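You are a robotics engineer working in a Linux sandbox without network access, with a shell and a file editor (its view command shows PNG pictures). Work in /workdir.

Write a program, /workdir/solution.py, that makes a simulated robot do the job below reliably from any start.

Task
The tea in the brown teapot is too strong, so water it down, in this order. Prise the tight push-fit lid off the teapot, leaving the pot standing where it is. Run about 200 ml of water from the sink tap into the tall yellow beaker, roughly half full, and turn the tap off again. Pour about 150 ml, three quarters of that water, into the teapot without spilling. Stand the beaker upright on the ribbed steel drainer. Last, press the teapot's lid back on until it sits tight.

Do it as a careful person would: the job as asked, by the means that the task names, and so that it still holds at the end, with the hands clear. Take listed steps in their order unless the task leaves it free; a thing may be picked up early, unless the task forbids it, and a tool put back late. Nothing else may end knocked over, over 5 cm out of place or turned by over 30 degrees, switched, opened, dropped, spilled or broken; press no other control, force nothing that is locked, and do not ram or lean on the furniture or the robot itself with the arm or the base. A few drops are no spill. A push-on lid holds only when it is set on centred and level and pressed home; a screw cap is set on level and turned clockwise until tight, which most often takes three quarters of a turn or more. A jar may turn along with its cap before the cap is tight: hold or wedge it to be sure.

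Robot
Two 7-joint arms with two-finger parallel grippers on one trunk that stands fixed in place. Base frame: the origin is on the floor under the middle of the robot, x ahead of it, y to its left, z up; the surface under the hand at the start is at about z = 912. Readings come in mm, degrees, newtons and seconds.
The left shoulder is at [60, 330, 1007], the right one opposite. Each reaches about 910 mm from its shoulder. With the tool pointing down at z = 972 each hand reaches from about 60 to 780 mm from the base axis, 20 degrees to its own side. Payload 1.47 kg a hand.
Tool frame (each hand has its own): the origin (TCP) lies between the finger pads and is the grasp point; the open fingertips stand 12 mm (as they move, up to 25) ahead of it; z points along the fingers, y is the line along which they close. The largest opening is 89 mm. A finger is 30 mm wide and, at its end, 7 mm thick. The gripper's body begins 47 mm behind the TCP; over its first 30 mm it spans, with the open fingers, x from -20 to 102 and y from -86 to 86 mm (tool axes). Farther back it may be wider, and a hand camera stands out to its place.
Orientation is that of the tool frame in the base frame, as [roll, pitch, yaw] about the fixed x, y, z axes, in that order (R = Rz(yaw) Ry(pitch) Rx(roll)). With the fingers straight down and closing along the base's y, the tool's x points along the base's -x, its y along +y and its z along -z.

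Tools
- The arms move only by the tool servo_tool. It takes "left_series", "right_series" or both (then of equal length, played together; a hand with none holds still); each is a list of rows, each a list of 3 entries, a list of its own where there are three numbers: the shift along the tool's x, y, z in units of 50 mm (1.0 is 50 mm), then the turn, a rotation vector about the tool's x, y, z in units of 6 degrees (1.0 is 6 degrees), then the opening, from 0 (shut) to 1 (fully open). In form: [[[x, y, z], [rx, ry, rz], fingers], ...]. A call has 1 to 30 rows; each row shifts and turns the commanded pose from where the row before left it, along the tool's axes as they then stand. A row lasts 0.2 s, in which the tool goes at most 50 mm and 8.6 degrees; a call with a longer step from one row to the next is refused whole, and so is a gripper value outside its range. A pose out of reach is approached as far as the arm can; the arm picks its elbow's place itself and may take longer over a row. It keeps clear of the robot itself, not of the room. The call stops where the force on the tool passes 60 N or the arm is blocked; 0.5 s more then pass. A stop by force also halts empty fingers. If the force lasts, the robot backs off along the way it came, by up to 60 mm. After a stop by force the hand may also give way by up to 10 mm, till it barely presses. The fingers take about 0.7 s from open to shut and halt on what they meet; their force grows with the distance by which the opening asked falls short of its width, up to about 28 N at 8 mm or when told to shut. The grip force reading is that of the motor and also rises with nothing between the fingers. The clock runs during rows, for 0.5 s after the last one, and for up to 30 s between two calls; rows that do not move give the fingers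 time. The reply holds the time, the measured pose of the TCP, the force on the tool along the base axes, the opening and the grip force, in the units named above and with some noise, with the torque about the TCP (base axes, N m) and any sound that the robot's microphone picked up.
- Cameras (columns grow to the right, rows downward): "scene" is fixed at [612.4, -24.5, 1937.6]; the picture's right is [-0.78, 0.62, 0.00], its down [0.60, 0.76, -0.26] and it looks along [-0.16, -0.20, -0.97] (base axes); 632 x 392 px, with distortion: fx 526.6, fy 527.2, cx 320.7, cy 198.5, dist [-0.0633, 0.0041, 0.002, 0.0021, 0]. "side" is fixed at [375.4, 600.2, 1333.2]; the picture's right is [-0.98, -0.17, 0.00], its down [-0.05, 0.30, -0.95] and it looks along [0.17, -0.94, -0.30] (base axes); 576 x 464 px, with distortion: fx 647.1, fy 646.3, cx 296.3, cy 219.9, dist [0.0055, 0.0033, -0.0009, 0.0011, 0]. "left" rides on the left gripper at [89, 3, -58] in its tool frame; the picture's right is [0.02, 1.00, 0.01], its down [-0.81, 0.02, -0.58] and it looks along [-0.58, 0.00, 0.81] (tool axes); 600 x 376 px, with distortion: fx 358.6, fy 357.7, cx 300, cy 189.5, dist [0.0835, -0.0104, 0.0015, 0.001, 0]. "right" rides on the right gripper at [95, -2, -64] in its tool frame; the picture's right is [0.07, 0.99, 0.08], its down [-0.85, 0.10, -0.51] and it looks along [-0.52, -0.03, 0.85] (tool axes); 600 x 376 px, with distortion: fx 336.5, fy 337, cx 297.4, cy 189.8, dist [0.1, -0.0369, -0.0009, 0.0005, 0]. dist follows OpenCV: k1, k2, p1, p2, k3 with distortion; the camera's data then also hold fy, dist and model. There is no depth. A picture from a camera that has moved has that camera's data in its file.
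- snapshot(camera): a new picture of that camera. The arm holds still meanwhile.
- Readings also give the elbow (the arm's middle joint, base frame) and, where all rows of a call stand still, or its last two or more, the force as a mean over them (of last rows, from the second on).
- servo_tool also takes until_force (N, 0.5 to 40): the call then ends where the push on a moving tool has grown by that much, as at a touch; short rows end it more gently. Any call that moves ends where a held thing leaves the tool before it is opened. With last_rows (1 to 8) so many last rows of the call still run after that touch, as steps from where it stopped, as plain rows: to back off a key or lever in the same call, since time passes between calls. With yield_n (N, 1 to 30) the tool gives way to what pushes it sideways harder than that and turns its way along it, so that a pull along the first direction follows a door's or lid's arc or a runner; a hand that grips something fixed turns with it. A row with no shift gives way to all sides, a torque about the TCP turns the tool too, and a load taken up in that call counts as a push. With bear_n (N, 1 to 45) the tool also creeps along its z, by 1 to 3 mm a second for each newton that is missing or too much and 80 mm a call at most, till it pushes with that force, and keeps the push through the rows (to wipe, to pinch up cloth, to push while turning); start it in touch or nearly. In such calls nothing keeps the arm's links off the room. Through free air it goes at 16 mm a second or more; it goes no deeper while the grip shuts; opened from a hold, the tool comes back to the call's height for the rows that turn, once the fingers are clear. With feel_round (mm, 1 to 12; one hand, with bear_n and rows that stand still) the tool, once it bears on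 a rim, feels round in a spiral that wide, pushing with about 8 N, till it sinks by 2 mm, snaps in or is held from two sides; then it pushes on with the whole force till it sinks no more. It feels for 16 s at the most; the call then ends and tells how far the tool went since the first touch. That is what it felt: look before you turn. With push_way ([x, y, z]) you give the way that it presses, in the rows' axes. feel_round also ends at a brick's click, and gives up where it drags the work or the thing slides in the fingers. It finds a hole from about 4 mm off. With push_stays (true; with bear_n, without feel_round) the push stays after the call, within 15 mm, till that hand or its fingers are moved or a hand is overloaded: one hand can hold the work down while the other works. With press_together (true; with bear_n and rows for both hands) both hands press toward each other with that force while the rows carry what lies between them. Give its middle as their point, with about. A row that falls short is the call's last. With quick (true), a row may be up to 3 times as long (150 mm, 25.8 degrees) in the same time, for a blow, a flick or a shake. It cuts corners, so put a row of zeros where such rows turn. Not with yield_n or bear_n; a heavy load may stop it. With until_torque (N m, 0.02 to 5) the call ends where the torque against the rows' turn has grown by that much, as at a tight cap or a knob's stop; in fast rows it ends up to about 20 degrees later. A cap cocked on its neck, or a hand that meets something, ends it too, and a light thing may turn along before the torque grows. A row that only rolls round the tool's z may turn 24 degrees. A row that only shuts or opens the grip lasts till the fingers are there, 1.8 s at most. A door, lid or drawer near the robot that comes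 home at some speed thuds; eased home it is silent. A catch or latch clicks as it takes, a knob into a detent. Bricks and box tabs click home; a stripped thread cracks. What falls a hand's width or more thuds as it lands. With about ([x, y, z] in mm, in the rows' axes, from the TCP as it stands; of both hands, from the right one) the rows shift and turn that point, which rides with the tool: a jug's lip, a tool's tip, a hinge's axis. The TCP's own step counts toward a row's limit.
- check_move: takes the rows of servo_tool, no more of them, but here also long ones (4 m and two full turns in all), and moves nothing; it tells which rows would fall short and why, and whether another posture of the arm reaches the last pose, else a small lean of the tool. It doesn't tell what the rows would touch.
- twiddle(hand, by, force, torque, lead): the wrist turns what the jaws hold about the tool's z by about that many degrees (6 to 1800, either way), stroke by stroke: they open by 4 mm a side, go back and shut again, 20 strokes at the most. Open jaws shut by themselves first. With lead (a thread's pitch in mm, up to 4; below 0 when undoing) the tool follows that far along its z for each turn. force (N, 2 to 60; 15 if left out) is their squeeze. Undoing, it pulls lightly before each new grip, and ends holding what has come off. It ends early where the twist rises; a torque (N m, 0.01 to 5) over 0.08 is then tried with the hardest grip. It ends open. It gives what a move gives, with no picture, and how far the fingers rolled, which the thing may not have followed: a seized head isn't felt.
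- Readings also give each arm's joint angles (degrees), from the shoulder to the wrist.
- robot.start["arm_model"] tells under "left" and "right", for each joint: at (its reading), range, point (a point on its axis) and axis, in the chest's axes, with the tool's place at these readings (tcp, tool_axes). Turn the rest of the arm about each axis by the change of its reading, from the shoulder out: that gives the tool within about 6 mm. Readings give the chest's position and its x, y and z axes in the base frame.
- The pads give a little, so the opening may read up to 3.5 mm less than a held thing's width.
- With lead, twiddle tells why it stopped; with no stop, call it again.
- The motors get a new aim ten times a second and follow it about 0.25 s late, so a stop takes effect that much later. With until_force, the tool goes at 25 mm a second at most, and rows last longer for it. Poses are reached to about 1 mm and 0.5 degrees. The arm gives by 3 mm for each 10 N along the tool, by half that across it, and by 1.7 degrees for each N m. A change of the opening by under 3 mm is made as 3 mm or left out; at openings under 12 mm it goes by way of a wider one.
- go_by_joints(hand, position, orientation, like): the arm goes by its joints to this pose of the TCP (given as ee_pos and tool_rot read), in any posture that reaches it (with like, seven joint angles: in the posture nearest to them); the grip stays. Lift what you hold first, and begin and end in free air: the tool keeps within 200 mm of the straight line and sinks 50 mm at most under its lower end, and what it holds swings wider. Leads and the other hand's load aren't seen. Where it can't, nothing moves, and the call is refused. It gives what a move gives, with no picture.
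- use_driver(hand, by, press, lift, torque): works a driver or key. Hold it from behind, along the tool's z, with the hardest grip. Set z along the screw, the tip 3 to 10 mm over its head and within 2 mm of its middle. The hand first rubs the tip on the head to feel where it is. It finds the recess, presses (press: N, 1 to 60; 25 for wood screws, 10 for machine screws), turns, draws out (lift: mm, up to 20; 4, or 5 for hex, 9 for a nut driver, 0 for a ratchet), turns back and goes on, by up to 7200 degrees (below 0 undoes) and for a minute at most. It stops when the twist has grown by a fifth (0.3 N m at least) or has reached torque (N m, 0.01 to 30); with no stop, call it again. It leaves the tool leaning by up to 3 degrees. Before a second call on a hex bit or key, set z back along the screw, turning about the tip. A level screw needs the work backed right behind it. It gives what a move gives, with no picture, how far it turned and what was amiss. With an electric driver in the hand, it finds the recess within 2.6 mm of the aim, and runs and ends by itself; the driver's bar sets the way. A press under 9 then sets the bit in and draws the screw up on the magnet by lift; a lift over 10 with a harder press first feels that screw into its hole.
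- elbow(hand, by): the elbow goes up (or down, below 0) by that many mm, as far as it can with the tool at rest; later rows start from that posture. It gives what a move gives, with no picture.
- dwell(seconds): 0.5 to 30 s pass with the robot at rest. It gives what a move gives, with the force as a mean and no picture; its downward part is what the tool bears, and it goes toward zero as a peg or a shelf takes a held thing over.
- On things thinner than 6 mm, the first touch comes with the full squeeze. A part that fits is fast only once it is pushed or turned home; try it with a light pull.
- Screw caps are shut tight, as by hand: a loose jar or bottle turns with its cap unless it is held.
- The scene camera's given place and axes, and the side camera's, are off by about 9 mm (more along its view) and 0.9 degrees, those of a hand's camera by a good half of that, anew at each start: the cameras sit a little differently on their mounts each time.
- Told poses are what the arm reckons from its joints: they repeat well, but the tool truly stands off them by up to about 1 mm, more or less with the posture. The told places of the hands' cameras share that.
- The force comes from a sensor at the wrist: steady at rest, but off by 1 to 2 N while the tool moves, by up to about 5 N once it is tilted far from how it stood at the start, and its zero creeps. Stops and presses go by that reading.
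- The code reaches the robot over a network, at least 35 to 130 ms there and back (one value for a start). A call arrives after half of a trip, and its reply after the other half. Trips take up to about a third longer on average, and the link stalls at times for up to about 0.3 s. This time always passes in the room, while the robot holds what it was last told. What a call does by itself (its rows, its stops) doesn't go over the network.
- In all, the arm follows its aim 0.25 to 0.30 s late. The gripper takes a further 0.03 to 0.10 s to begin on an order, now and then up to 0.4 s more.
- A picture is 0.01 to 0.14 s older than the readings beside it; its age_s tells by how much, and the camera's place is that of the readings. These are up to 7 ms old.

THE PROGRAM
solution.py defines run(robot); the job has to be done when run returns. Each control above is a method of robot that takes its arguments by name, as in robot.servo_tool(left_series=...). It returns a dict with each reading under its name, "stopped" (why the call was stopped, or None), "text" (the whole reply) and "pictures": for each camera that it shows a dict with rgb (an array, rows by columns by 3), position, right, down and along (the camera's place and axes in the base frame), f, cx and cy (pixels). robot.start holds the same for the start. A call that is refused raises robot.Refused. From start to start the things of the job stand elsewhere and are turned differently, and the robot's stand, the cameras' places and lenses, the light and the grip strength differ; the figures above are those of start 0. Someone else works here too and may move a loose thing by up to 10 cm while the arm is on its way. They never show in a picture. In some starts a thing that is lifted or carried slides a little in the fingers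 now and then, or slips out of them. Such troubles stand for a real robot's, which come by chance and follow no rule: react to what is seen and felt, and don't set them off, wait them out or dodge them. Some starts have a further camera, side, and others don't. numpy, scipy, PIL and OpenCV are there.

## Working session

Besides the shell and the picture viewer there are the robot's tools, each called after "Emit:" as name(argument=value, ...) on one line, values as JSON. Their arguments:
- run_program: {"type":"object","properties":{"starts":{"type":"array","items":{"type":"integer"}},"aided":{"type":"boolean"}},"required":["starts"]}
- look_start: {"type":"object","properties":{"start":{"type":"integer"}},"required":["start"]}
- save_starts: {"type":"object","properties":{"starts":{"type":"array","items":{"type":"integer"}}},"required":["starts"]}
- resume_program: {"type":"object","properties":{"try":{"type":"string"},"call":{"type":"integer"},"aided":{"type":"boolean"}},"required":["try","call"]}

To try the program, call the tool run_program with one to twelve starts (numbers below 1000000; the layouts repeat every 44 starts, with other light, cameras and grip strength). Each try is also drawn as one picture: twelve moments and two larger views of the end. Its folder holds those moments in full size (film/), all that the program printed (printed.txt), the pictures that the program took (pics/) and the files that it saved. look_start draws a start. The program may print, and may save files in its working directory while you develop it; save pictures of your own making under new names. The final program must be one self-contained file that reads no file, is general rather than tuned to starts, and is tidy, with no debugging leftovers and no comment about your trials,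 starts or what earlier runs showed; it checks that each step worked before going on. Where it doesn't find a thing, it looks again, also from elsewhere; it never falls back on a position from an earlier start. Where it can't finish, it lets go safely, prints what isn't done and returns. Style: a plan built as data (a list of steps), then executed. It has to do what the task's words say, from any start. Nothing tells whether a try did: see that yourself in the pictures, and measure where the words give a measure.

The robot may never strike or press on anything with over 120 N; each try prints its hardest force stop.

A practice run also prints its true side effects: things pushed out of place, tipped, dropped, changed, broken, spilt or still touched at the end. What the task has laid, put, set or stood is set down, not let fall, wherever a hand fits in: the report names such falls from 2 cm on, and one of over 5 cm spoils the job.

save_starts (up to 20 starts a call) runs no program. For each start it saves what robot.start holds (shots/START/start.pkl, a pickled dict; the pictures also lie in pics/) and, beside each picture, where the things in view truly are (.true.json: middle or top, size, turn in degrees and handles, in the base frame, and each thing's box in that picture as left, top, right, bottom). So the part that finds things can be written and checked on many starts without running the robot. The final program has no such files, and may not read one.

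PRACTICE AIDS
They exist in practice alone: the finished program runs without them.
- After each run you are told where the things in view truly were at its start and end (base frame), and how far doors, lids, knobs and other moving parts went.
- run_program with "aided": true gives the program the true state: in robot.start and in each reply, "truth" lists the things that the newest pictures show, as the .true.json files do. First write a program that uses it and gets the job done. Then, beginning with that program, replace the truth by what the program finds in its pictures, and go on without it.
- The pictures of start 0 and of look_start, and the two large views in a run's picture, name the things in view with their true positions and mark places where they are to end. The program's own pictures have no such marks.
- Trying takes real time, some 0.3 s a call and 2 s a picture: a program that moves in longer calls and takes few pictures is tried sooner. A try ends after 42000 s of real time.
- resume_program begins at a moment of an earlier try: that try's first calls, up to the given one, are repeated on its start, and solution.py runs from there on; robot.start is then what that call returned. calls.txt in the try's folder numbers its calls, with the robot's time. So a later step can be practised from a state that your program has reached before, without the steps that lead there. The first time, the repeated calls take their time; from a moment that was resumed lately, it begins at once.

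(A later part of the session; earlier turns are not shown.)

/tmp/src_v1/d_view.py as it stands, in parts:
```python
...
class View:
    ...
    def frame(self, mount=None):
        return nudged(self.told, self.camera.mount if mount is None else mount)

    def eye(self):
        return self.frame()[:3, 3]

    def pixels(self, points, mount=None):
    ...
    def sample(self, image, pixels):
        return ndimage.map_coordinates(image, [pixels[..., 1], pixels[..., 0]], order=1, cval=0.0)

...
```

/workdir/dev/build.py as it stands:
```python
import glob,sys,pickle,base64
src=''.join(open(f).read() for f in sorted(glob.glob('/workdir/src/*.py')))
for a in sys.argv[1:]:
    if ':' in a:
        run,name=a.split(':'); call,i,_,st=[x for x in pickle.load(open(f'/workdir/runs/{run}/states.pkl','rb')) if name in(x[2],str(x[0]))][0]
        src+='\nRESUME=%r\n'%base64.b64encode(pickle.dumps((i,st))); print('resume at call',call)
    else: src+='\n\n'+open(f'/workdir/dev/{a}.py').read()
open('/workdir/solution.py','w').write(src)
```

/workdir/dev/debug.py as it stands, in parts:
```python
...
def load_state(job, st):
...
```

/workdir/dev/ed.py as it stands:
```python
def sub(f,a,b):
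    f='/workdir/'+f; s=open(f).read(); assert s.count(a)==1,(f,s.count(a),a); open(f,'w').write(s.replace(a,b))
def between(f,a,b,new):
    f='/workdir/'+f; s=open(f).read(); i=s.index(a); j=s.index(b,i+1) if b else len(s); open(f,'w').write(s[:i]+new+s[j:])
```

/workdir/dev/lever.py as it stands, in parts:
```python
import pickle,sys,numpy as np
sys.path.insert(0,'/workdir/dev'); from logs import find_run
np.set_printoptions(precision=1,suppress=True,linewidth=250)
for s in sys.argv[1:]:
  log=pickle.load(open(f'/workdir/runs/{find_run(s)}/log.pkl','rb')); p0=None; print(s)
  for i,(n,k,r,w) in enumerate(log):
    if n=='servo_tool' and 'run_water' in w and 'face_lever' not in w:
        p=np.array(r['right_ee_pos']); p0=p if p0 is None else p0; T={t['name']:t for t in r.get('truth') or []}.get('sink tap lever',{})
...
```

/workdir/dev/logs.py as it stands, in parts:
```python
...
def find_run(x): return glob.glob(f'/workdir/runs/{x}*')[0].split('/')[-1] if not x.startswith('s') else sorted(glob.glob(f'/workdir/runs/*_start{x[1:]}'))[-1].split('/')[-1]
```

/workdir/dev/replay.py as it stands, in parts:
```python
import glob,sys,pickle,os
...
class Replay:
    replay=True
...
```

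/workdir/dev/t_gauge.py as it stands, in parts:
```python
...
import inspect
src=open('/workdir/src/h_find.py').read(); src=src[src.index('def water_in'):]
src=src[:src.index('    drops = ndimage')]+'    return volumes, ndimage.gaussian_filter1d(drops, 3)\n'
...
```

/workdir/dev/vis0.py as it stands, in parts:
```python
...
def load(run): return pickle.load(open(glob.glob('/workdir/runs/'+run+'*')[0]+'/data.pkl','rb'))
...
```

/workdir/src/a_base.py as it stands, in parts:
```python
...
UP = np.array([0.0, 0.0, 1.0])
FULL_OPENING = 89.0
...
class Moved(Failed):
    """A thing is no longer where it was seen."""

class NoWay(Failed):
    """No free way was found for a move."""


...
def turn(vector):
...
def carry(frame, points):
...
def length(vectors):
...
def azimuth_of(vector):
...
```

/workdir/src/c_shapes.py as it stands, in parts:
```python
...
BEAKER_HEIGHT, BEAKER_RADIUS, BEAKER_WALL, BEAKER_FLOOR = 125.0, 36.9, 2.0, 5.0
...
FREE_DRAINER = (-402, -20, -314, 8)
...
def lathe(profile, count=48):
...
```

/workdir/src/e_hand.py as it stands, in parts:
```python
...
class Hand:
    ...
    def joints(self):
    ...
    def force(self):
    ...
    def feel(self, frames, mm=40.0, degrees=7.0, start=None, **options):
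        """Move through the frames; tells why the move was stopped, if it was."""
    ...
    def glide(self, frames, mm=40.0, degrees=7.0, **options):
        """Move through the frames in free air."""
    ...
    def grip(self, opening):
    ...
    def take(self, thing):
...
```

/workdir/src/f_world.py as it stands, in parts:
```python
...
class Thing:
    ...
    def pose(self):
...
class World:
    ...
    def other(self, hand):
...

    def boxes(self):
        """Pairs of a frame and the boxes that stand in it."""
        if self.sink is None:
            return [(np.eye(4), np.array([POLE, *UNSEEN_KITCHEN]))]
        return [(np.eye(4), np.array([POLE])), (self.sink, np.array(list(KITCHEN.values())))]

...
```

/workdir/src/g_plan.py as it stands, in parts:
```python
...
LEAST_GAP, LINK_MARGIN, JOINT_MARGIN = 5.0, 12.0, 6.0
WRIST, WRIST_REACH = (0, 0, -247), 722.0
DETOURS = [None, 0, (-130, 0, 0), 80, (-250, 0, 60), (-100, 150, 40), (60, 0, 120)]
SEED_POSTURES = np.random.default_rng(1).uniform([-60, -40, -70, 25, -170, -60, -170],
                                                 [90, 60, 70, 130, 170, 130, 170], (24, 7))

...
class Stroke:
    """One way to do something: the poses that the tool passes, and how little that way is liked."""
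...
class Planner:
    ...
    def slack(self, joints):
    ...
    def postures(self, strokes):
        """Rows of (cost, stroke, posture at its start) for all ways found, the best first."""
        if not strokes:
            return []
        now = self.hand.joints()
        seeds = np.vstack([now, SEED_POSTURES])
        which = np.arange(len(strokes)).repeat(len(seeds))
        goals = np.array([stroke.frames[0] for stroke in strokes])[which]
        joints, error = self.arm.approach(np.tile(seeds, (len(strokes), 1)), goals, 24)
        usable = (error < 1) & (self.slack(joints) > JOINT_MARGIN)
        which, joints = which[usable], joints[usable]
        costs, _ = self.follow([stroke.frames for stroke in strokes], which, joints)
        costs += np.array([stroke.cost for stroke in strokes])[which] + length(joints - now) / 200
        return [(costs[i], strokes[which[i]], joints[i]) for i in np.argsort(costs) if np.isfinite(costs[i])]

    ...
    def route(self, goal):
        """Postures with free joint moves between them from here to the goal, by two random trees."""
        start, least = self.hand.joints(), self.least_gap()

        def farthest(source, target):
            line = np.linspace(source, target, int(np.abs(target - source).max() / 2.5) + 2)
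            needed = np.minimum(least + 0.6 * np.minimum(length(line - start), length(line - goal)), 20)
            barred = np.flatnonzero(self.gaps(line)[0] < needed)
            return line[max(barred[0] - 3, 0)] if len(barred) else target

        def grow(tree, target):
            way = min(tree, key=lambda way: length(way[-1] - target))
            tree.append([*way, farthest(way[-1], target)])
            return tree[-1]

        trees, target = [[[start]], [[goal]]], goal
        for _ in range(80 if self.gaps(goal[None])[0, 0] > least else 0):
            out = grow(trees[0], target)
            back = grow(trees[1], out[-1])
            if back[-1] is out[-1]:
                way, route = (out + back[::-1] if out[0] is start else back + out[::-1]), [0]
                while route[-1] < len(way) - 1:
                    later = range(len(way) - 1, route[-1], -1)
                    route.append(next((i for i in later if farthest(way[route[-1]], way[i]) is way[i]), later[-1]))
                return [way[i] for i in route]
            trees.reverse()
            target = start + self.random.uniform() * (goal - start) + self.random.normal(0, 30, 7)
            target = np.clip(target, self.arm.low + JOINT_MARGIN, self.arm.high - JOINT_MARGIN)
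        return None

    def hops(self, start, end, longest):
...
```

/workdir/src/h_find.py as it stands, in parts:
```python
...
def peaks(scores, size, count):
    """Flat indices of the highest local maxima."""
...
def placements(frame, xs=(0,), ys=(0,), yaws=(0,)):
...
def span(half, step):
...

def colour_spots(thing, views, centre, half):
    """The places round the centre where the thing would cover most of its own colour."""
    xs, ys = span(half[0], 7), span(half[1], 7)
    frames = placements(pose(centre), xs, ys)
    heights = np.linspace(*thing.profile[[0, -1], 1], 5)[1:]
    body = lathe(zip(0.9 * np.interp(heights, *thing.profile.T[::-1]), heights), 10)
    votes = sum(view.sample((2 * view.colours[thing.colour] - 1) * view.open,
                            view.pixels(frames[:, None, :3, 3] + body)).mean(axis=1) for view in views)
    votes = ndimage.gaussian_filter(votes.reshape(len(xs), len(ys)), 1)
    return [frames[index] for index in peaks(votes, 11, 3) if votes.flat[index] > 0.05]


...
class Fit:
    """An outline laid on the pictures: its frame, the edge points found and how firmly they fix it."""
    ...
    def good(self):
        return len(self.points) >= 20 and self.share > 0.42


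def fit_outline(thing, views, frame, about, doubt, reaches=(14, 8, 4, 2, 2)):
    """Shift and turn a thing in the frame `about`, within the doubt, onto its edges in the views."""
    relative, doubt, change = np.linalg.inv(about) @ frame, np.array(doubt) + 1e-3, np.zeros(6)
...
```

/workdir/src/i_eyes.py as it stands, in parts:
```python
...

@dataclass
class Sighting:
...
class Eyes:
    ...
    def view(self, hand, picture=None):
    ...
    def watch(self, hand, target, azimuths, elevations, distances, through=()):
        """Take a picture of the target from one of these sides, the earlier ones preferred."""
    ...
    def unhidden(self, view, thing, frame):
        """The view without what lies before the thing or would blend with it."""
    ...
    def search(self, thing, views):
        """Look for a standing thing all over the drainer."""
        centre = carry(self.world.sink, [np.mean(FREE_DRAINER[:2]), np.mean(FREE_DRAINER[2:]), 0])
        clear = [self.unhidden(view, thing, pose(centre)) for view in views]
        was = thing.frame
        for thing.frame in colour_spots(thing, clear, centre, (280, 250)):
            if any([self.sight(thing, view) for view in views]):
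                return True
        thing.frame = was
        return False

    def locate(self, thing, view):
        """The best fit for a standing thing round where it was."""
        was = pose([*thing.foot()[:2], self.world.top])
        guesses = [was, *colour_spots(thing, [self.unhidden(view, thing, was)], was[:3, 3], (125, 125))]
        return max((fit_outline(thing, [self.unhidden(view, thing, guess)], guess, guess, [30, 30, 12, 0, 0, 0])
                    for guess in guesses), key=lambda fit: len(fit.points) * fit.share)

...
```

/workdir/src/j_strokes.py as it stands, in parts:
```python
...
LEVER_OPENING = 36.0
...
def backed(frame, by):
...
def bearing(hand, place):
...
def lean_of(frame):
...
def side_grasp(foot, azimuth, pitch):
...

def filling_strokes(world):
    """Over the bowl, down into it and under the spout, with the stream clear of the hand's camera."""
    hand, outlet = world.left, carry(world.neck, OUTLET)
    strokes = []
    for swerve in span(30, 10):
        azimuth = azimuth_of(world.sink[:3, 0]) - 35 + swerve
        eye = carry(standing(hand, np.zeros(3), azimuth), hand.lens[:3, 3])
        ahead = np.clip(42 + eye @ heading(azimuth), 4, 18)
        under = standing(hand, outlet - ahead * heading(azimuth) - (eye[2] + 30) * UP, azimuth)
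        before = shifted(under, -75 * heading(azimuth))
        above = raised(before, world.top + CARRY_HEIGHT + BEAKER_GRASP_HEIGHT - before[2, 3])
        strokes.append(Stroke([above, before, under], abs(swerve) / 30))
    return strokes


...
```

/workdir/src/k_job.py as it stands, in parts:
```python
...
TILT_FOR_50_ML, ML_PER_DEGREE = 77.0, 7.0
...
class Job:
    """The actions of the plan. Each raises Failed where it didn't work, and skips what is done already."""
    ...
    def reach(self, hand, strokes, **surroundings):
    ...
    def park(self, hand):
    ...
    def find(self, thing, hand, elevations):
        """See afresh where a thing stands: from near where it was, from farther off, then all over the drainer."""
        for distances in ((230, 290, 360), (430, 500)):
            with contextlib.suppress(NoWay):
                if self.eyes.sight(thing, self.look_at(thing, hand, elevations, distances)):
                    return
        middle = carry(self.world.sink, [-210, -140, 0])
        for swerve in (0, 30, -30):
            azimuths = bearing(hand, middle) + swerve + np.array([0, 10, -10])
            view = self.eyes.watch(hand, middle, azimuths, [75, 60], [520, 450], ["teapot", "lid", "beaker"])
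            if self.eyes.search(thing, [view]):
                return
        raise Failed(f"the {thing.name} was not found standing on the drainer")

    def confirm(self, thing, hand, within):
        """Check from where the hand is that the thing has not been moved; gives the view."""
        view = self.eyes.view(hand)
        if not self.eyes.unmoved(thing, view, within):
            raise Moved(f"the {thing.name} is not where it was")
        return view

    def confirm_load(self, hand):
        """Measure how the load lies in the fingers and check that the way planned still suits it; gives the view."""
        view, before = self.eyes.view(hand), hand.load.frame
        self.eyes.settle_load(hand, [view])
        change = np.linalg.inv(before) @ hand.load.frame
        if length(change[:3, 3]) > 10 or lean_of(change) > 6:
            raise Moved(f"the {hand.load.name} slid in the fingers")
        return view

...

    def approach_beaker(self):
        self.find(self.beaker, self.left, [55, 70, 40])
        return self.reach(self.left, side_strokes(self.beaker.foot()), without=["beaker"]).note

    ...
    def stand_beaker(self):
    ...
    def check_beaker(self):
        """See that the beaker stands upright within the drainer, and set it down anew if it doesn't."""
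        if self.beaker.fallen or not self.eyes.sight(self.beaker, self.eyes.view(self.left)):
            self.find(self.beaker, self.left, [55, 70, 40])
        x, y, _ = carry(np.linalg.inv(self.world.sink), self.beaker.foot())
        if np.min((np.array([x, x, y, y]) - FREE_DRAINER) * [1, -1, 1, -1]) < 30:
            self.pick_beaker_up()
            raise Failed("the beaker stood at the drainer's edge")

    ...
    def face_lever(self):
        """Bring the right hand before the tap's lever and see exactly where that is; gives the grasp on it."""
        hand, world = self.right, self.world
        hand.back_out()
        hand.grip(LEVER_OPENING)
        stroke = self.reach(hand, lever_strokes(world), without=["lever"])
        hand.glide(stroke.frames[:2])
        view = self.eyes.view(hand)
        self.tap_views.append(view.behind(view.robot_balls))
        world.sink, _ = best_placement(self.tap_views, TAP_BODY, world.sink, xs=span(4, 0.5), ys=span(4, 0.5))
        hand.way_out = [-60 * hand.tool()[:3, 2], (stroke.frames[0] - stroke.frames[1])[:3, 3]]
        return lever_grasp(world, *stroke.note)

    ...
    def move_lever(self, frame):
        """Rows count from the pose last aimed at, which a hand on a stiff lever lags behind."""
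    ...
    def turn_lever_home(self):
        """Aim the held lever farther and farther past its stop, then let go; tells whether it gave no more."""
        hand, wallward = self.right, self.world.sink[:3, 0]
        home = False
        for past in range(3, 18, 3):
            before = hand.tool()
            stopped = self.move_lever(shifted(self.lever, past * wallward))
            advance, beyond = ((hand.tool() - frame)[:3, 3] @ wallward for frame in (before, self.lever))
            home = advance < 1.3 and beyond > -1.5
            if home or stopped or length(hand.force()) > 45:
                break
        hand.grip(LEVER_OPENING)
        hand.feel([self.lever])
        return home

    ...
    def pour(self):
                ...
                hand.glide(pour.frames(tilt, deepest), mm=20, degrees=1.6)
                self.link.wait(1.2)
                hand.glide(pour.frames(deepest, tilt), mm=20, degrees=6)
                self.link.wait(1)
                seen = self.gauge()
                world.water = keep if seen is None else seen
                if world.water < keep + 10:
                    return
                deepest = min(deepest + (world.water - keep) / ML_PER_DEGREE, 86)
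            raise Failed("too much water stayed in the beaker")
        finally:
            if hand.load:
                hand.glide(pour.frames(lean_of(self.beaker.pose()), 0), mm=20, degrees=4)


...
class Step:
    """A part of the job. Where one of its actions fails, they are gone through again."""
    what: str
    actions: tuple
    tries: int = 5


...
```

```bash
cd /workdir && for s in s4 s26 s31 s42 s25; do python dev/lever.py $s | grep turn_l | cut -c1-100; echo; done
cat > /tmp/e.py <<'EOF'
from ed import *
sub('src/a_base.py','''class NoWay(Failed):''','''class Missing(Failed):
    """A thing was not found."""


class NoWay(Failed):''')
# postures
sub('src/g_plan.py','''WRIST, WRIST_REACH = (0, 0, -247), 722.0
''','''WRIST, WRIST_REACH = (0, 0, -247), 722.0
# With its second joint farther back, the upper arm comes too near the trunk for a move by the joints.
SHOULDER_BACK = -48.0
''')
sub('src/g_plan.py','''(self.slack(joints) > JOINT_MARGIN)
''','''(self.slack(joints) > JOINT_MARGIN) & (joints[:, 1] > SHOULDER_BACK)
''')
sub('src/g_plan.py','''self.arm.high - JOINT_MARGIN)
''','''self.arm.high - JOINT_MARGIN)
            target[1] = max(target[1], SHOULDER_BACK)
''')
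# lying beaker
between('src/h_find.py','def colour_spots(','@dataclass','''def lying(azimuth):
    """The frame of a beaker on its side over the origin, with its mouth toward the azimuth and its x down."""
    return pose(34 * UP, turn(UP * azimuth) @ turn([0, 87, 0])) @ pose(-BEAKER_HEIGHT / 2 * UP)


def colour_spots(thing, views, centre, half, attitude=np.eye(4)):
    """The frames round the centre in which the thing would cover most of its own colour."""
    xs, ys = span(half[0], 7), span(half[1], 7)
    frames = placements(pose(centre), xs, ys)
    heights = np.linspace(*thing.profile[[0, -1], 1], 5)[1:]
    body = carry(attitude, lathe(zip(0.9 * np.interp(heights, *thing.profile.T[::-1]), heights), 10))
    votes = sum(view.sample((2 * view.colours[thing.colour] - 1) * view.open,
                            view.pixels(frames[:, None, :3, 3] + body)).mean(axis=1) for view in views)
    votes = ndimage.gaussian_filter(votes.reshape(len(xs), len(ys)), 1)
    return [frames[index] @ attitude for index in peaks(votes, 11, 3) if votes.flat[index] > 0.05]


''')
sub('src/h_find.py','''        return len(self.points) >= 20 and self.share > 0.42
''','''        return len(self.points) >= 20 and self.share > 0.42

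    def merit(self):
        return len(self.points) * self.share
''')
sub('src/i_eyes.py','key=lambda fit: len(fit.points) * fit.share)','key=Fit.merit)')
sub('src/f_world.py','''    def boxes(self):''','''    def drainer_middle(self):
        return carry(self.sink, [np.mean(FREE_DRAINER[:2]), np.mean(FREE_DRAINER[2:]), 0])

    def boxes(self):''')
sub('src/i_eyes.py','centre = carry(self.world.sink, [np.mean(FREE_DRAINER[:2]), np.mean(FREE_DRAINER[2:]), 0])','centre = self.world.drainer_middle()')
sub('src/i_eyes.py','''    def locate(self, thing, view):''','''    def sight_lying(self, view, centre, half):
        """Take the frame of the beaker on its side from the view; tells whether the view shows it so."""
        beaker = self.world.beaker
        clear = [self.unhidden(view, beaker, pose(centre))]
        guesses = [spot for azimuth in range(0, 360, 30)
                   for spot in colour_spots(beaker, clear, centre, half, lying(azimuth))[:1]]
        fits = [fit_outline(beaker, clear, guess, pose(carry(guess, BEAKER_HEIGHT / 2 * UP)), [30, 30, 2, 0, 0, 20])
                for guess in guesses]
        fits = [fit for fit in fits if fit.good()]
        if fits:
            beaker.frame, beaker.fallen = max(fits, key=Fit.merit).frame, True
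        return bool(fits)

    def locate(self, thing, view):''')
sub('src/j_strokes.py','''def filling_strokes(world):''','''def lying_grasp(frame, lean, pitch):
    """A side grasp, from above, on a beaker that lies in this frame."""
    return frame @ side_grasp(8 * UP, lean, pitch)


def lying_strokes(frame):
    """Down over a beaker that lies in this frame. The note is (lean, pitch)."""
    strokes = []
    for lean, pitch in itertools.product(span(30, 10), (15, 25, 5)):
        grasp = lying_grasp(frame, lean, pitch)
        strokes.append(Stroke([backed(grasp, 130), grasp], abs(lean) / 20 + abs(pitch - 18) / 8, (lean, pitch)))
    return strokes


def filling_strokes(world):''')
between('src/k_job.py','        middle = carry(self.world.sink, [-210','    def confirm(self','''        if not any(self.eyes.search(thing, [view]) for view in self.drainer_views(hand)):
            raise Missing(f"the {thing.name} was not found standing on the drainer")

    def drainer_views(self, hand):
        middle = self.world.drainer_middle()
        for swerve in (0, 30, -30):
            azimuths = bearing(hand, middle) + swerve + np.array([0, 10, -10])
            yield self.eyes.watch(hand, middle, azimuths, [75, 60], [520, 450], ["teapot", "lid", "beaker"])

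''')
between('src/k_job.py','    def approach_beaker(self):','        return self.reach(self.left, side_strokes','''    def take_lying_beaker(self, hand):
        self.park(self.world.other(hand))
        hand.grip(FULL_OPENING)
        note = self.reach(hand, lying_strokes(self.beaker.frame), without=["beaker"]).note
        planned = lying_grasp(self.beaker.frame, *note)
        seen = self.eyes.sight_lying(self.eyes.view(hand), [*planned[:2, 3], self.world.top], (60, 60))
        grasp = lying_grasp(self.beaker.frame, *note)
        if not seen or length((grasp - planned)[:3, 3]) > 15 or grasp[:3, 0] @ planned[:3, 0] < 0.98:
            raise Moved("the beaker is not where it was")
        hand.way_out = [-130 * grasp[:3, 2]]
        hand.glide([backed(grasp, 60)])
        hand.glide([grasp], until_force=4)
        hand.take(self.beaker)

    def find_beaker(self):
        """See where the beaker stands. Where it has fallen over, it is stood up first."""
        with contextlib.suppress(Missing):
            return self.find(self.beaker, self.left, [55, 70, 40])
        middle = self.world.drainer_middle()
        if any(self.eyes.sight_lying(view, middle, (280, 250)) for view in self.drainer_views(self.left)):
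            self.world.water = 0.0
            try:
                self.take_lying_beaker(self.left)
            except NoWay:
                self.take_lying_beaker(self.right)
            self.stand_beaker()
            self.park(self.right)
        return self.find(self.beaker, self.left, [55, 70, 40])

    def approach_beaker(self):
        self.find_beaker()
''')
sub('src/k_job.py','''self.eyes.view(self.left)):
            self.find(self.beaker, self.left, [55, 70, 40])''','''self.eyes.view(self.left)):
            self.find_beaker()''')
sub('src/k_job.py','''        hand.grip(LEVER_OPENING)
        hand.feel([self.lever])
''','''        hand.grip(LEVER_OPENING)
        self.move_lever(self.lever)
''')
sub('src/k_job.py','range(3, 18, 3)','range(3, 24, 3)')
sub('src/k_job.py','lean_of(change) > 6:','lean_of(change) > (12 if hand.load is self.lid else 6):')
sub('src/k_job.py','tries: int = 5','tries: int = 7')
EOF
PYTHONPATH=dev python /tmp/e.py
cat > dev/t_lying.py <<'EOF'
import sys; sys.path.insert(0,'/workdir/dev')
from replay import *
r='033_start20'
rp=Replay(r); job=Job(rp); sts=pickle.load(open(f'/workdir/runs/{find_run(r)}/states.pkl','rb'))
for i in (43,45,47,49,54,60,62,64,70,72):
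    st=[s for s in sts if s[0]<i][-1]; load_state(job,copy.deepcopy(st[3])); [job.link.readings.update(x[2]) for x in rp.old[:i+1] if not isinstance(x[2],str)]; rep=rp.old[i][2]
    v=job.eyes.view(job.left,rep['pictures']['left']); t0=time.time(); ok=job.eyes.sight_lying(v,job.world.drainer_middle(),(280,250)); F=job.beaker.frame
    print(i,ok,carry(F,62.5*UP),round(azimuth_of(F[:3,2])),round(time.time()-t0,1))
print([t for t in rep['truth'] if 'beaker' in t['name']])
EOF
python dev/t_lying.py
```

```text
  79 121.5 turn_l [-1.6 -2.6 -0.3] [-180.  -51.   51.] [-15.  -6.   0.] 11.6 28.2  
  80 122.3 turn_l [ 0.3 -2.5 -0.1] [-179.  -51.   51.] [-20.  -8.   0.] 11.6 27.8  
  81 123.1 turn_l [ 1.9 -2.5  0.3] [-178.  -51.   51.] [-23.  -9.   1.] 11.6 27.7  
  82 123.9 turn_l [ 3.9 -2.2  0. ] [-177.  -51.   50.] [-28. -11.   0.] 11.6 28.0  
  83 124.6 turn_l [ 4.3 -1.7 -0.2] [-177.  -50.   50.] [-39. -14.   1.] 11.6 27.7  

  109 178.8 turn_l [-2.5  1.1 -0.4] [-179.  -52.   54.] [-20.  -1.   1.] 11.2 28.0  
  110 179.6 turn_l [-1.   1.  -0.1] [-178.  -51.   53.] [-23.  -2.   1.] 11.2 27.9  
  111 180.4 turn_l [ 0.3  1.2 -0.5] [-177.  -51.   52.] [-28.  -3.   2.] 11.2 27.9  
  112 181.2 turn_l [ 1.2  2.4 -0.4] [-177.  -51.   53.] [-33.  -3.   2.] 11.2 27.4  

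  83 126.5 turn_l [-1.3  0.9  0.4] [-178.  -51.   52.] [-14.  -0.   1.] 11.2 28.0  
  84 127.3 turn_l [-0.5  0.9  0.3] [-178.  -51.   52.] [-17.   0.   1.] 11.2 27.3  

  85 147.3 turn_l [-5.2  0.2 -0.1] [-179.  -51.   42.] [-28.  -7.   1.] 11.2 24.6  
  86 148.1 turn_l [-3.1  0.4  0.1] [-178.  -50.   41.] [-31.  -8.   0.] 11.2 24.9  
  87 149.0 turn_l [1. 1. 0.] [-177.  -51.   40.] [-31.  -8.   0.] 11.7 25.0  
  88 150.3 turn_l [1. 1. 0.] [-177.  -51.   40.] [-36.  -9.   0.] 11.7 25.3  

  83 133.7 turn_l [-2.9  0.   0.2] [180. -52.  52.] [-21.  -5.  -1.] 11.7 28.4  
  84 134.5 turn_l [-1.2 -0.1  0.4] [-179.  -51.   52.] [-25.  -5.   0.] 11.2 28.0  
  85 135.3 turn_l [ 0.3 -0.1  0.3] [-178.  -51.   51.] [-28.  -6.   1.] 11.2 27.3  
  86 136.1 turn_l [ 2.2 -0.1  0.2] [-177.  -51.   50.] [-28.  -6.   1.] 11.2 27.5  
  87 136.9 turn_l [4.  2.1 0. ] [-177.  -51.   50.] [-34.  -5.   1.] 11.2 27.9  

43 True [ 424.6 -204.5  948.2] -109 0.4
45 True [ 421.6 -213.9  950.4] -108 0.3
47 True [ 420.9 -214.9  949.4] -108 0.3
49 True [ 420.7 -216.2  949.6] -108 0.3
54 True [ 422.8 -214.4  950. ] -108 0.3
60 True [ 422.  -215.8  951. ] -108 0.3
62 True [ 422.3 -216.9  950.3] -108 0.3
64 True [ 422.4 -216.   950.1] -108 0.3
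70 True [ 422.2 -215.3  950.3] -108 0.3
72 True [ 421.4 -216.6  948.6] -108 0.3
[{'name': 'yellow beaker', 'centre': [422.0, -215.0, 944.0], 'size': [74.0, 70.0, 125.0], 'yaw': 161.0, 'tilt': 88, 'foot_top_z': [907.0, 982.0]}]
```

```bash
cd /workdir && cat > /tmp/e.py <<'EOF'
from ed import *
sub('src/k_job.py','home = advance < 1.3 and beyond > -1.5','home = advance < 1.3 and beyond > -1.5 and length(hand.force()) > 24')
EOF
PYTHONPATH=dev python /tmp/e.py; python dev/build.py debug 033_start20:54
```

```text
resume at call 54
```

Emit:
resume_program(try="033_start20", call=54, aided=true)

```text
start 20: the program ran to its end; ended at 337 s after 152 calls; force stops 0; side effects: none; picture: runs/034_start20/film.png
truly, at the start (base frame, mm): teapot middle [735.0, -213.0, 974.0], turned 172.0 degrees; yellow beaker middle [466.0, -81.0, 974.0], turned 146.0 degrees; sink drainer top [584.0, -252.0, 912.0], turned -96.0 degrees; dinner plate middle [569.0, -442.0, 1053.0], turned -96.0 degrees; dinner plate middle [564.0, -482.0, 1043.0], turned -96.0 degrees
truly, at the end (base frame, mm): teapot middle [739.0, -215.0, 974.0], turned 172.0 degrees; yellow beaker middle [455.0, -96.0, 974.0], turned -141.0 degrees; sink drainer top [584.0, -252.0, 912.0], turned -96.0 degrees; dinner plate middle [569.0, -442.0, 1053.0], turned -96.0 degrees; dinner plate middle [564.0, -482.0, 1043.0], turned -96.0 degrees; steel side plate middle [560.0, -521.0, 1032.0], turned -96.0 degrees; dinner plate middle [555.0, -567.0, 1052.0], turned -96.0 degrees; steel side plate middle [552.0, -600.0, 1016.0], turned -96.0 degrees
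truly, parts that move: sink tap spout turns from 0 (shut) to 60 (open) degrees: -52 at the start, -52 to -52 on the way, -52 at the end; sink tap lever turns from 0 (shut) to 40 (open) degrees: 0 at the start, 0 to 5.9 on the way, -0 at the end
```

```bash
cd /workdir && cut -c1-140 runs/034_start20/trace.txt | grep -v gauge
```

```text
== 2 pick_beaker_up 81.8 water 0
  .sight 4 beaker left False [465.8 -80.1 915.3] stand None (array([ 43.8, 134.9,  33.8]), 88)
  .sight 6 beaker left False [465.8 -80.1 915.3] stand None (array([ 43.8, 134.9,  33.8]), 88)
  .sight 8 beaker left False [ 427.  -207.1  915.3] stand None (array([ 5. ,  7.9, 33.8]), 88)
  .sight 10 beaker left False [ 420.  -221.1  915.3] stand None (array([-2. , -6.1, 33.8]), 88)
  .sight 12 beaker left False [ 434.  -200.1  915.3] stand None (array([12. , 14.9, 33.8]), 88)
  .reach 15 left [20.  5.]
  .reach 21 left [451. -96. 915. -77.]
  .load 22 beaker 1 True [-83.3  -0.8   7.6] 95.7 lean 1.2 (array([-0.4,  0.6,  2.5]), 1)
  .load 24 beaker 1 True [-82.8  -0.8   9. ] 96.2 lean 0.4 (array([-0.6, -0.1,  1.8]), 1)
  # 25 ['set_down'] servo_tool left stopped in row 13 (left hand): force l None [-0.4, 0.9, 0.7]
  .sight 29 beaker left True [451.4 -94.6 915.2] stand 3 (array([-0.6,  0.4,  3.7]), 0)
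  .reach 30 left [-90.  15.]
  .sight 31 beaker left True [452.3 -94.1 914.8] stand 3 (array([0.3, 0.9, 3.3]), 0)
  .sight 33 beaker left True [452.5 -94.3 914.5] stand 3 (array([0.5, 0.7, 3. ]), 0)
  .sight 35 beaker left True [452.4 -94.4 914.4] stand 3 (array([0.4, 0.6, 2.9]), 0)
== 37 hold_under_tap 133.5 water 0
  .load 38 beaker 1 True [-74.7  -0.4  20.2] 105.1 lean 0.7 (array([-0.1,  0.9,  3.2]), 1)
== 40 run_water 141.2 water 0
  .reach 43 right [60 38]
  .load 51 beaker 1 True [-74.7  -0.5  20.6] 105.3 lean 0.3 (array([-0.3, -0.3,  2.9]), 0)
  .load 53 beaker 1 True [-74.6  -0.5  20.5] 105.2 lean 0.3 (array([-0.3, -0.3,  2.9]), 0)
  .load 55 beaker 1 True [-74.6  -0.5  20.6] 105.3 lean 0.3 (array([-0.3, -0.4,  2.9]), 0)
  .load 57 beaker 1 True [-74.7  -0.4  20.6] 105.3 lean 0.3 (array([-0.3, -0.3,  2.8]), 0)
  .load 59 beaker 1 True [-74.8  -0.5  20.3] 105.2 lean 0.2 (array([-0.4, -0.2,  2.7]), 0)
  .load 61 beaker 1 True [-74.8  -0.4  20.4] 105.2 lean 0.2 (array([-0.4, -0.3,  2.6]), 0)
  .load 63 beaker 1 True [-74.8  -0.5  20.4] 105.2 lean 0.2 (array([-0.4, -0.2,  2.6]), 0)
  .load 65 beaker 1 True [-74.8  -0.4  20.4] 105.2 lean 0.2 (array([-0.4, -0.2,  2.6]), 0)
  .load 67 beaker 1 True [-74.7  -0.5  20.4] 105.2 lean 0.3 (array([-0.4, -0.3,  2.6]), 0)
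  .load 76 beaker 1 True [-74.6  -0.5  20.5] 105.2 lean 0.2 (array([-0.3, -0.3,  2.5]), 0)
  .load 79 beaker 1 True [-74.7  -0.5  20.4] 105.2 lean 0.2 (array([-0.4, -0.3,  2.5]), 0)
== 80 check_level 207.9 water 201
== 80 pick_beaker_up 207.9 water 201
== 80 pour 207.9 water 201
  .sight 84 teapot right True [ 734.7 -211.1  914.4] stand 4 (array([2. , 1.6, 1.4]), 2)
  .reach 87 left [-30.  65.  44.]
  .sight 89 teapot right False [ 734.7 -211.1  914.4] stand None (array([2. , 1.6, 1.4]), 2)
  .load 90 beaker 2 True [-74.6  -0.7  20.1] 104.6 lean 0.7 (array([-1.5,  0.2,  3.1]), 1)
  .sight 92 teapot right False [ 734.7 -211.1  914.4] stand None (array([2. , 1.6, 1.4]), 2)
  .load 93 beaker 2 True [-74.1  -1.8  20.9] 105.3 lean 28.7 (array([-0.4,  2. ,  2.4]), 30)
  .sight 95 teapot right False [ 734.7 -211.1  914.4] stand None (array([2. , 1.6, 1.4]), 2)
  .load 96 beaker 2 True [-74.5   0.7  19.1] 103.9 lean 52.2 (array([0.1, 1.3, 1.9]), 51)
  .load 101 beaker 1 True [-74.4  -0.3  20.7] 105.2 lean 48.9 (array([0.2, 1. , 2.3]), 49)
  .load 106 beaker 1 True [-73.8  -0.5  20.6] 104.8 lean 49.9 (array([0.2, 1.6, 1.9]), 50)
== 107 stand_beaker 260.7 water 39
  .reach 109 left [455. -96. 914. -37.]
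  .load 110 beaker 1 True [-73.2  -0.8  20.5] 105.0 lean 0.6 (array([-0.7,  1. ,  3.6]), 0)
  .load 112 beaker 1 True [-73.4  -0.5  21.2] 105.4 lean 0.3 (array([-0.7,  0.1,  3. ]), 0)
  # 113 ['set_down'] servo_tool left stopped in row 13 (left hand): force l None [-0.6, 0.3, 0.3]
== 115 check_beaker 277.6 water 39
  .sight 116 beaker left True [454.3 -96.4 914.4] stand 5 (array([-0.7, -0.4,  2.9]), 0)
== 116 pick_lid_up 277.6 water 39
  .sight 122 teapot right True [ 734.7 -211.2  914.4] stand 4 (array([2. , 1.5, 1.4]), 2)
  .sight 124 lid right True [ 519.1 -269.4  914.2] stand 2 (array([2.1, 0.6, 2.2]), 0)
  .reach 126 right [-52.  36.]
  .sight 127 lid right True [ 519.2 -269.4  914.2] stand 2 (array([2.2, 0.6, 2.2]), 0)
  .sight 129 lid right True [ 518.9 -269.   914.2] stand 2 (array([1.9, 1. , 2.2]), 0)
== 132 press_lid_on 302.2 water 39
  .reach 133 right [40.]
  .load 134 lid 1 True [-24.3   0.6  41.1] 145.3 lean 1.4 (array([ 2.4,  1.8, -2.6]), 4)
  .sight 136 teapot right False [ 734.7 -211.2  914.4] stand None (array([2. , 1.5, 1.4]), 2)
  .sight 138 teapot right False [ 734.7 -211.2  914.4] stand None (array([2. , 1.5, 1.4]), 2)
  # 140 ['touch_pot'] servo_tool right stopped in row 11 (right hand): force  None [-0.3, -0.4, 0.9]
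  # 147 ['touch_pot'] servo_tool right stopped in row 10 (right hand): force  None [-1.4, -0.2, 1.0]
  # 148 ['press_home'] servo_tool right  snap [-1.1, 0.4, 17.2]
== 151 clear_hands 333.6 water 39
Done.
```

View /workdir/runs/034_start20/film.png

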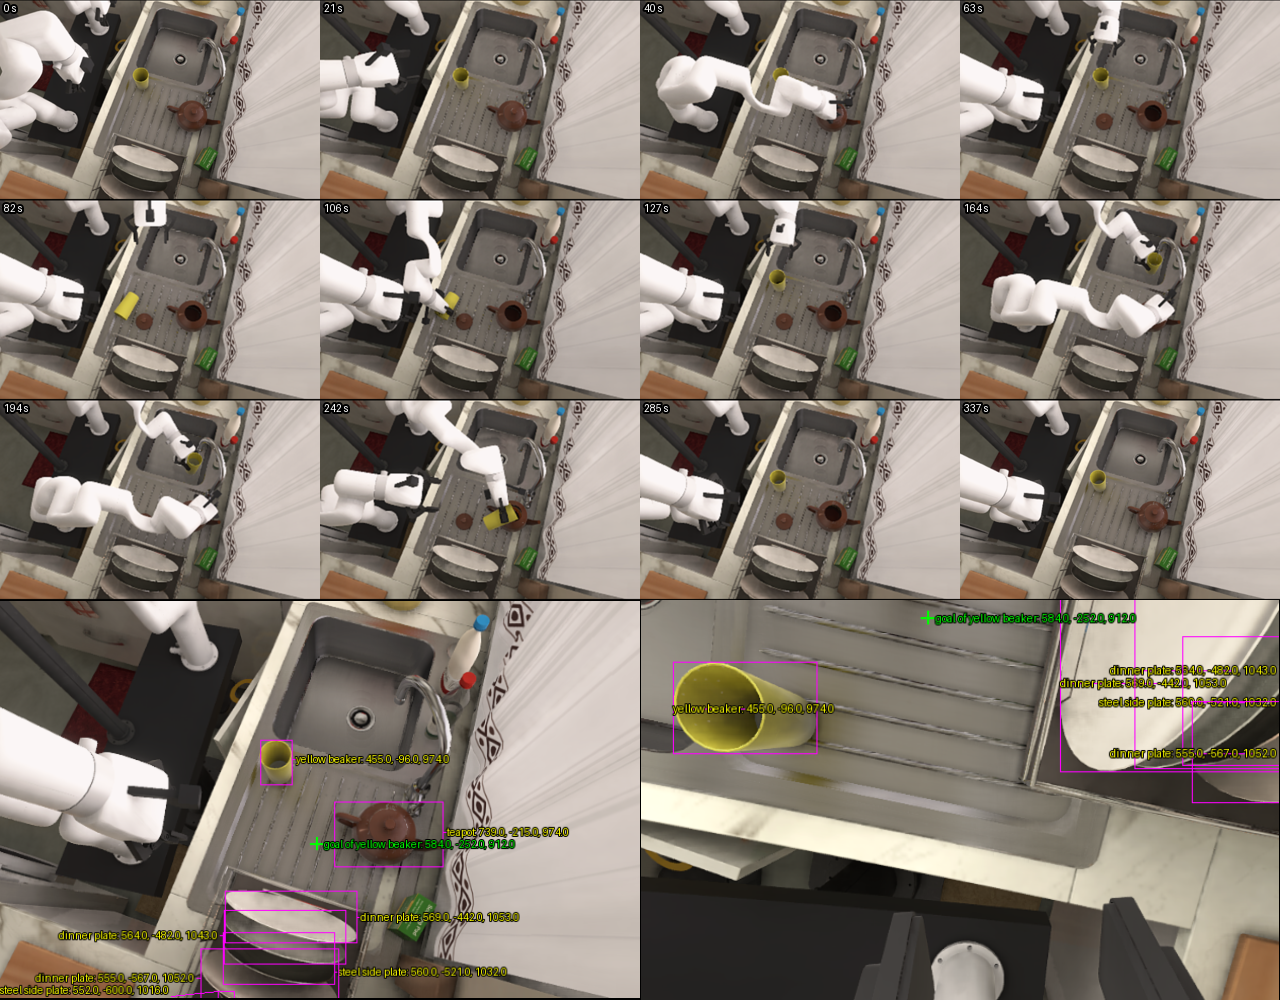

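```bash
cd /workdir && cat > dev/t_drainer.py <<'EOF'
import sys; sys.path.insert(0,'/workdir/dev')
from replay import *
for r in ('033_start20','033_start26'):
    log=pickle.load(open(f'/workdir/runs/{r}/log.pkl','rb')); sts=pickle.load(open(f'/workdir/runs/{r}/states.pkl','rb'))
    t=[t for t in log[0][2]['truth'] if 'drainer' in t['name']][0]; S=sts[-1][3]['world']['sink']; print(t, carry(np.linalg.inv(S),t.get('top') or t.get('centre')))
EOF
python dev/t_drainer.py
```

```text
{'name': 'sink drainer', 'top': [584.0, -252.0, 912.0], 'size': [395.0, 400.0], 'yaw': -96.0} [-197.1 -187.6   -3.3]
{'name': 'sink drainer', 'top': [558.0, -226.0, 916.0], 'size': [395.0, 400.0], 'yaw': -91.0} [-206.5 -182.5   -0.4]
```

```bash
cd /workdir && cat > /tmp/e.py <<'EOF'
from ed import *
sub('src/k_job.py','min(deepest + (world.water - keep) / ML_PER_DEGREE, 86)','min(deepest + 0.7 * (world.water - keep) / ML_PER_DEGREE, 86)')
EOF
PYTHONPATH=dev python /tmp/e.py; python dev/build.py; cat > dev/lint.py <<'EOF'
import ast,re,collections
s=open('/workdir/solution.py').read(); t=ast.parse(s)
words=collections.Counter(re.findall(r'[A-Za-z_]\w*',s))
names={n.name for n in ast.walk(t) if isinstance(n,(ast.FunctionDef,ast.ClassDef))}|{n.id for n in ast.walk(t) if isinstance(n,ast.Name) and isinstance(n.ctx,ast.Store)}|{a.asname or a.name for n in ast.walk(t) if isinstance(n,(ast.Import,ast.ImportFrom)) for a in n.names}|{n.attr for n in ast.walk(t) if isinstance(n,ast.Attribute) and isinstance(n.ctx,ast.Store)}
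print('unused',[n for n in names if words[n]<2])
for f in ast.walk(t):
    if isinstance(f,ast.FunctionDef):
        st={n.id for n in ast.walk(f) if isinstance(n,ast.Name) and isinstance(n.ctx,ast.Store)}|{a.arg for a in f.args.args}; ld={n.id for n in ast.walk(f) if isinstance(n,ast.Name) and isinstance(n.ctx,ast.Load)}
        if st-ld-{'_','self'}: print(f.name,st-ld-{'_','self'})
for i,l in enumerate(s.split('\n')):
    if len(l)>120: print(i+1,l)
print('blank runs',[s[:m.start()].count('\n') for m in re.finditer(r'\n{4,}',s)], 'sections',[s[:m.start()].count('\n') for m in re.finditer(r'[^\n]\n\n# ------',s)], len(s.split('\n')))
EOF
python dev/lint.py
```

```text
unused ['rays', 'replace', 'field']
1156             if solution.cost < before + 12 or length(place - self.stands[sighting.stand]) < 0.02 * length(sighting.seen_at):
1186             thing.frame = self.pot_turned(thing.frame, [old.view for old in self.sightings if old.stand == sighting.stand])
1387     for azimuth, aside, height in itertools.product(span(60, 15) - 45, (-105, -85, -65, -45, 45, 65, 85, 105), (44, 56, 84)):
1421         places = [[x, hand.side * y, self.world.top + z] for x, y, z in ((380, 340, 400), (330, 400, 470), (250, 450, 400))]
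1423             self.reach(hand, [Stroke([pose(place, aim(-10 * hand.side, 70))], cost) for cost, place in enumerate(places)])
1451             view = self.eyes.watch(hand, carry(world.sink, [-45, 40, 150]), azimuths, [35, 45], [370, 430], ["tap", "lever"])
1527             strokes = planner.ranked([stroke for foot in feet for stroke in knob_strokes(self.right, foot, {lean: lean / 12})])
1552             self.grasp_knob(self.leans_at([spot for spot, _ in self.world.free_spots(self.lid, LID_RADIUS + 8)], ["lid"]))
1737             strokes.append(Stroke([raised(down, CARRY_HEIGHT + 5), down, raised(backed(down, 25), 10)], spot_cost(spot, gap) + abs(swerve) / 90, note))
blank runs [299, 425] sections [325] 1990
```

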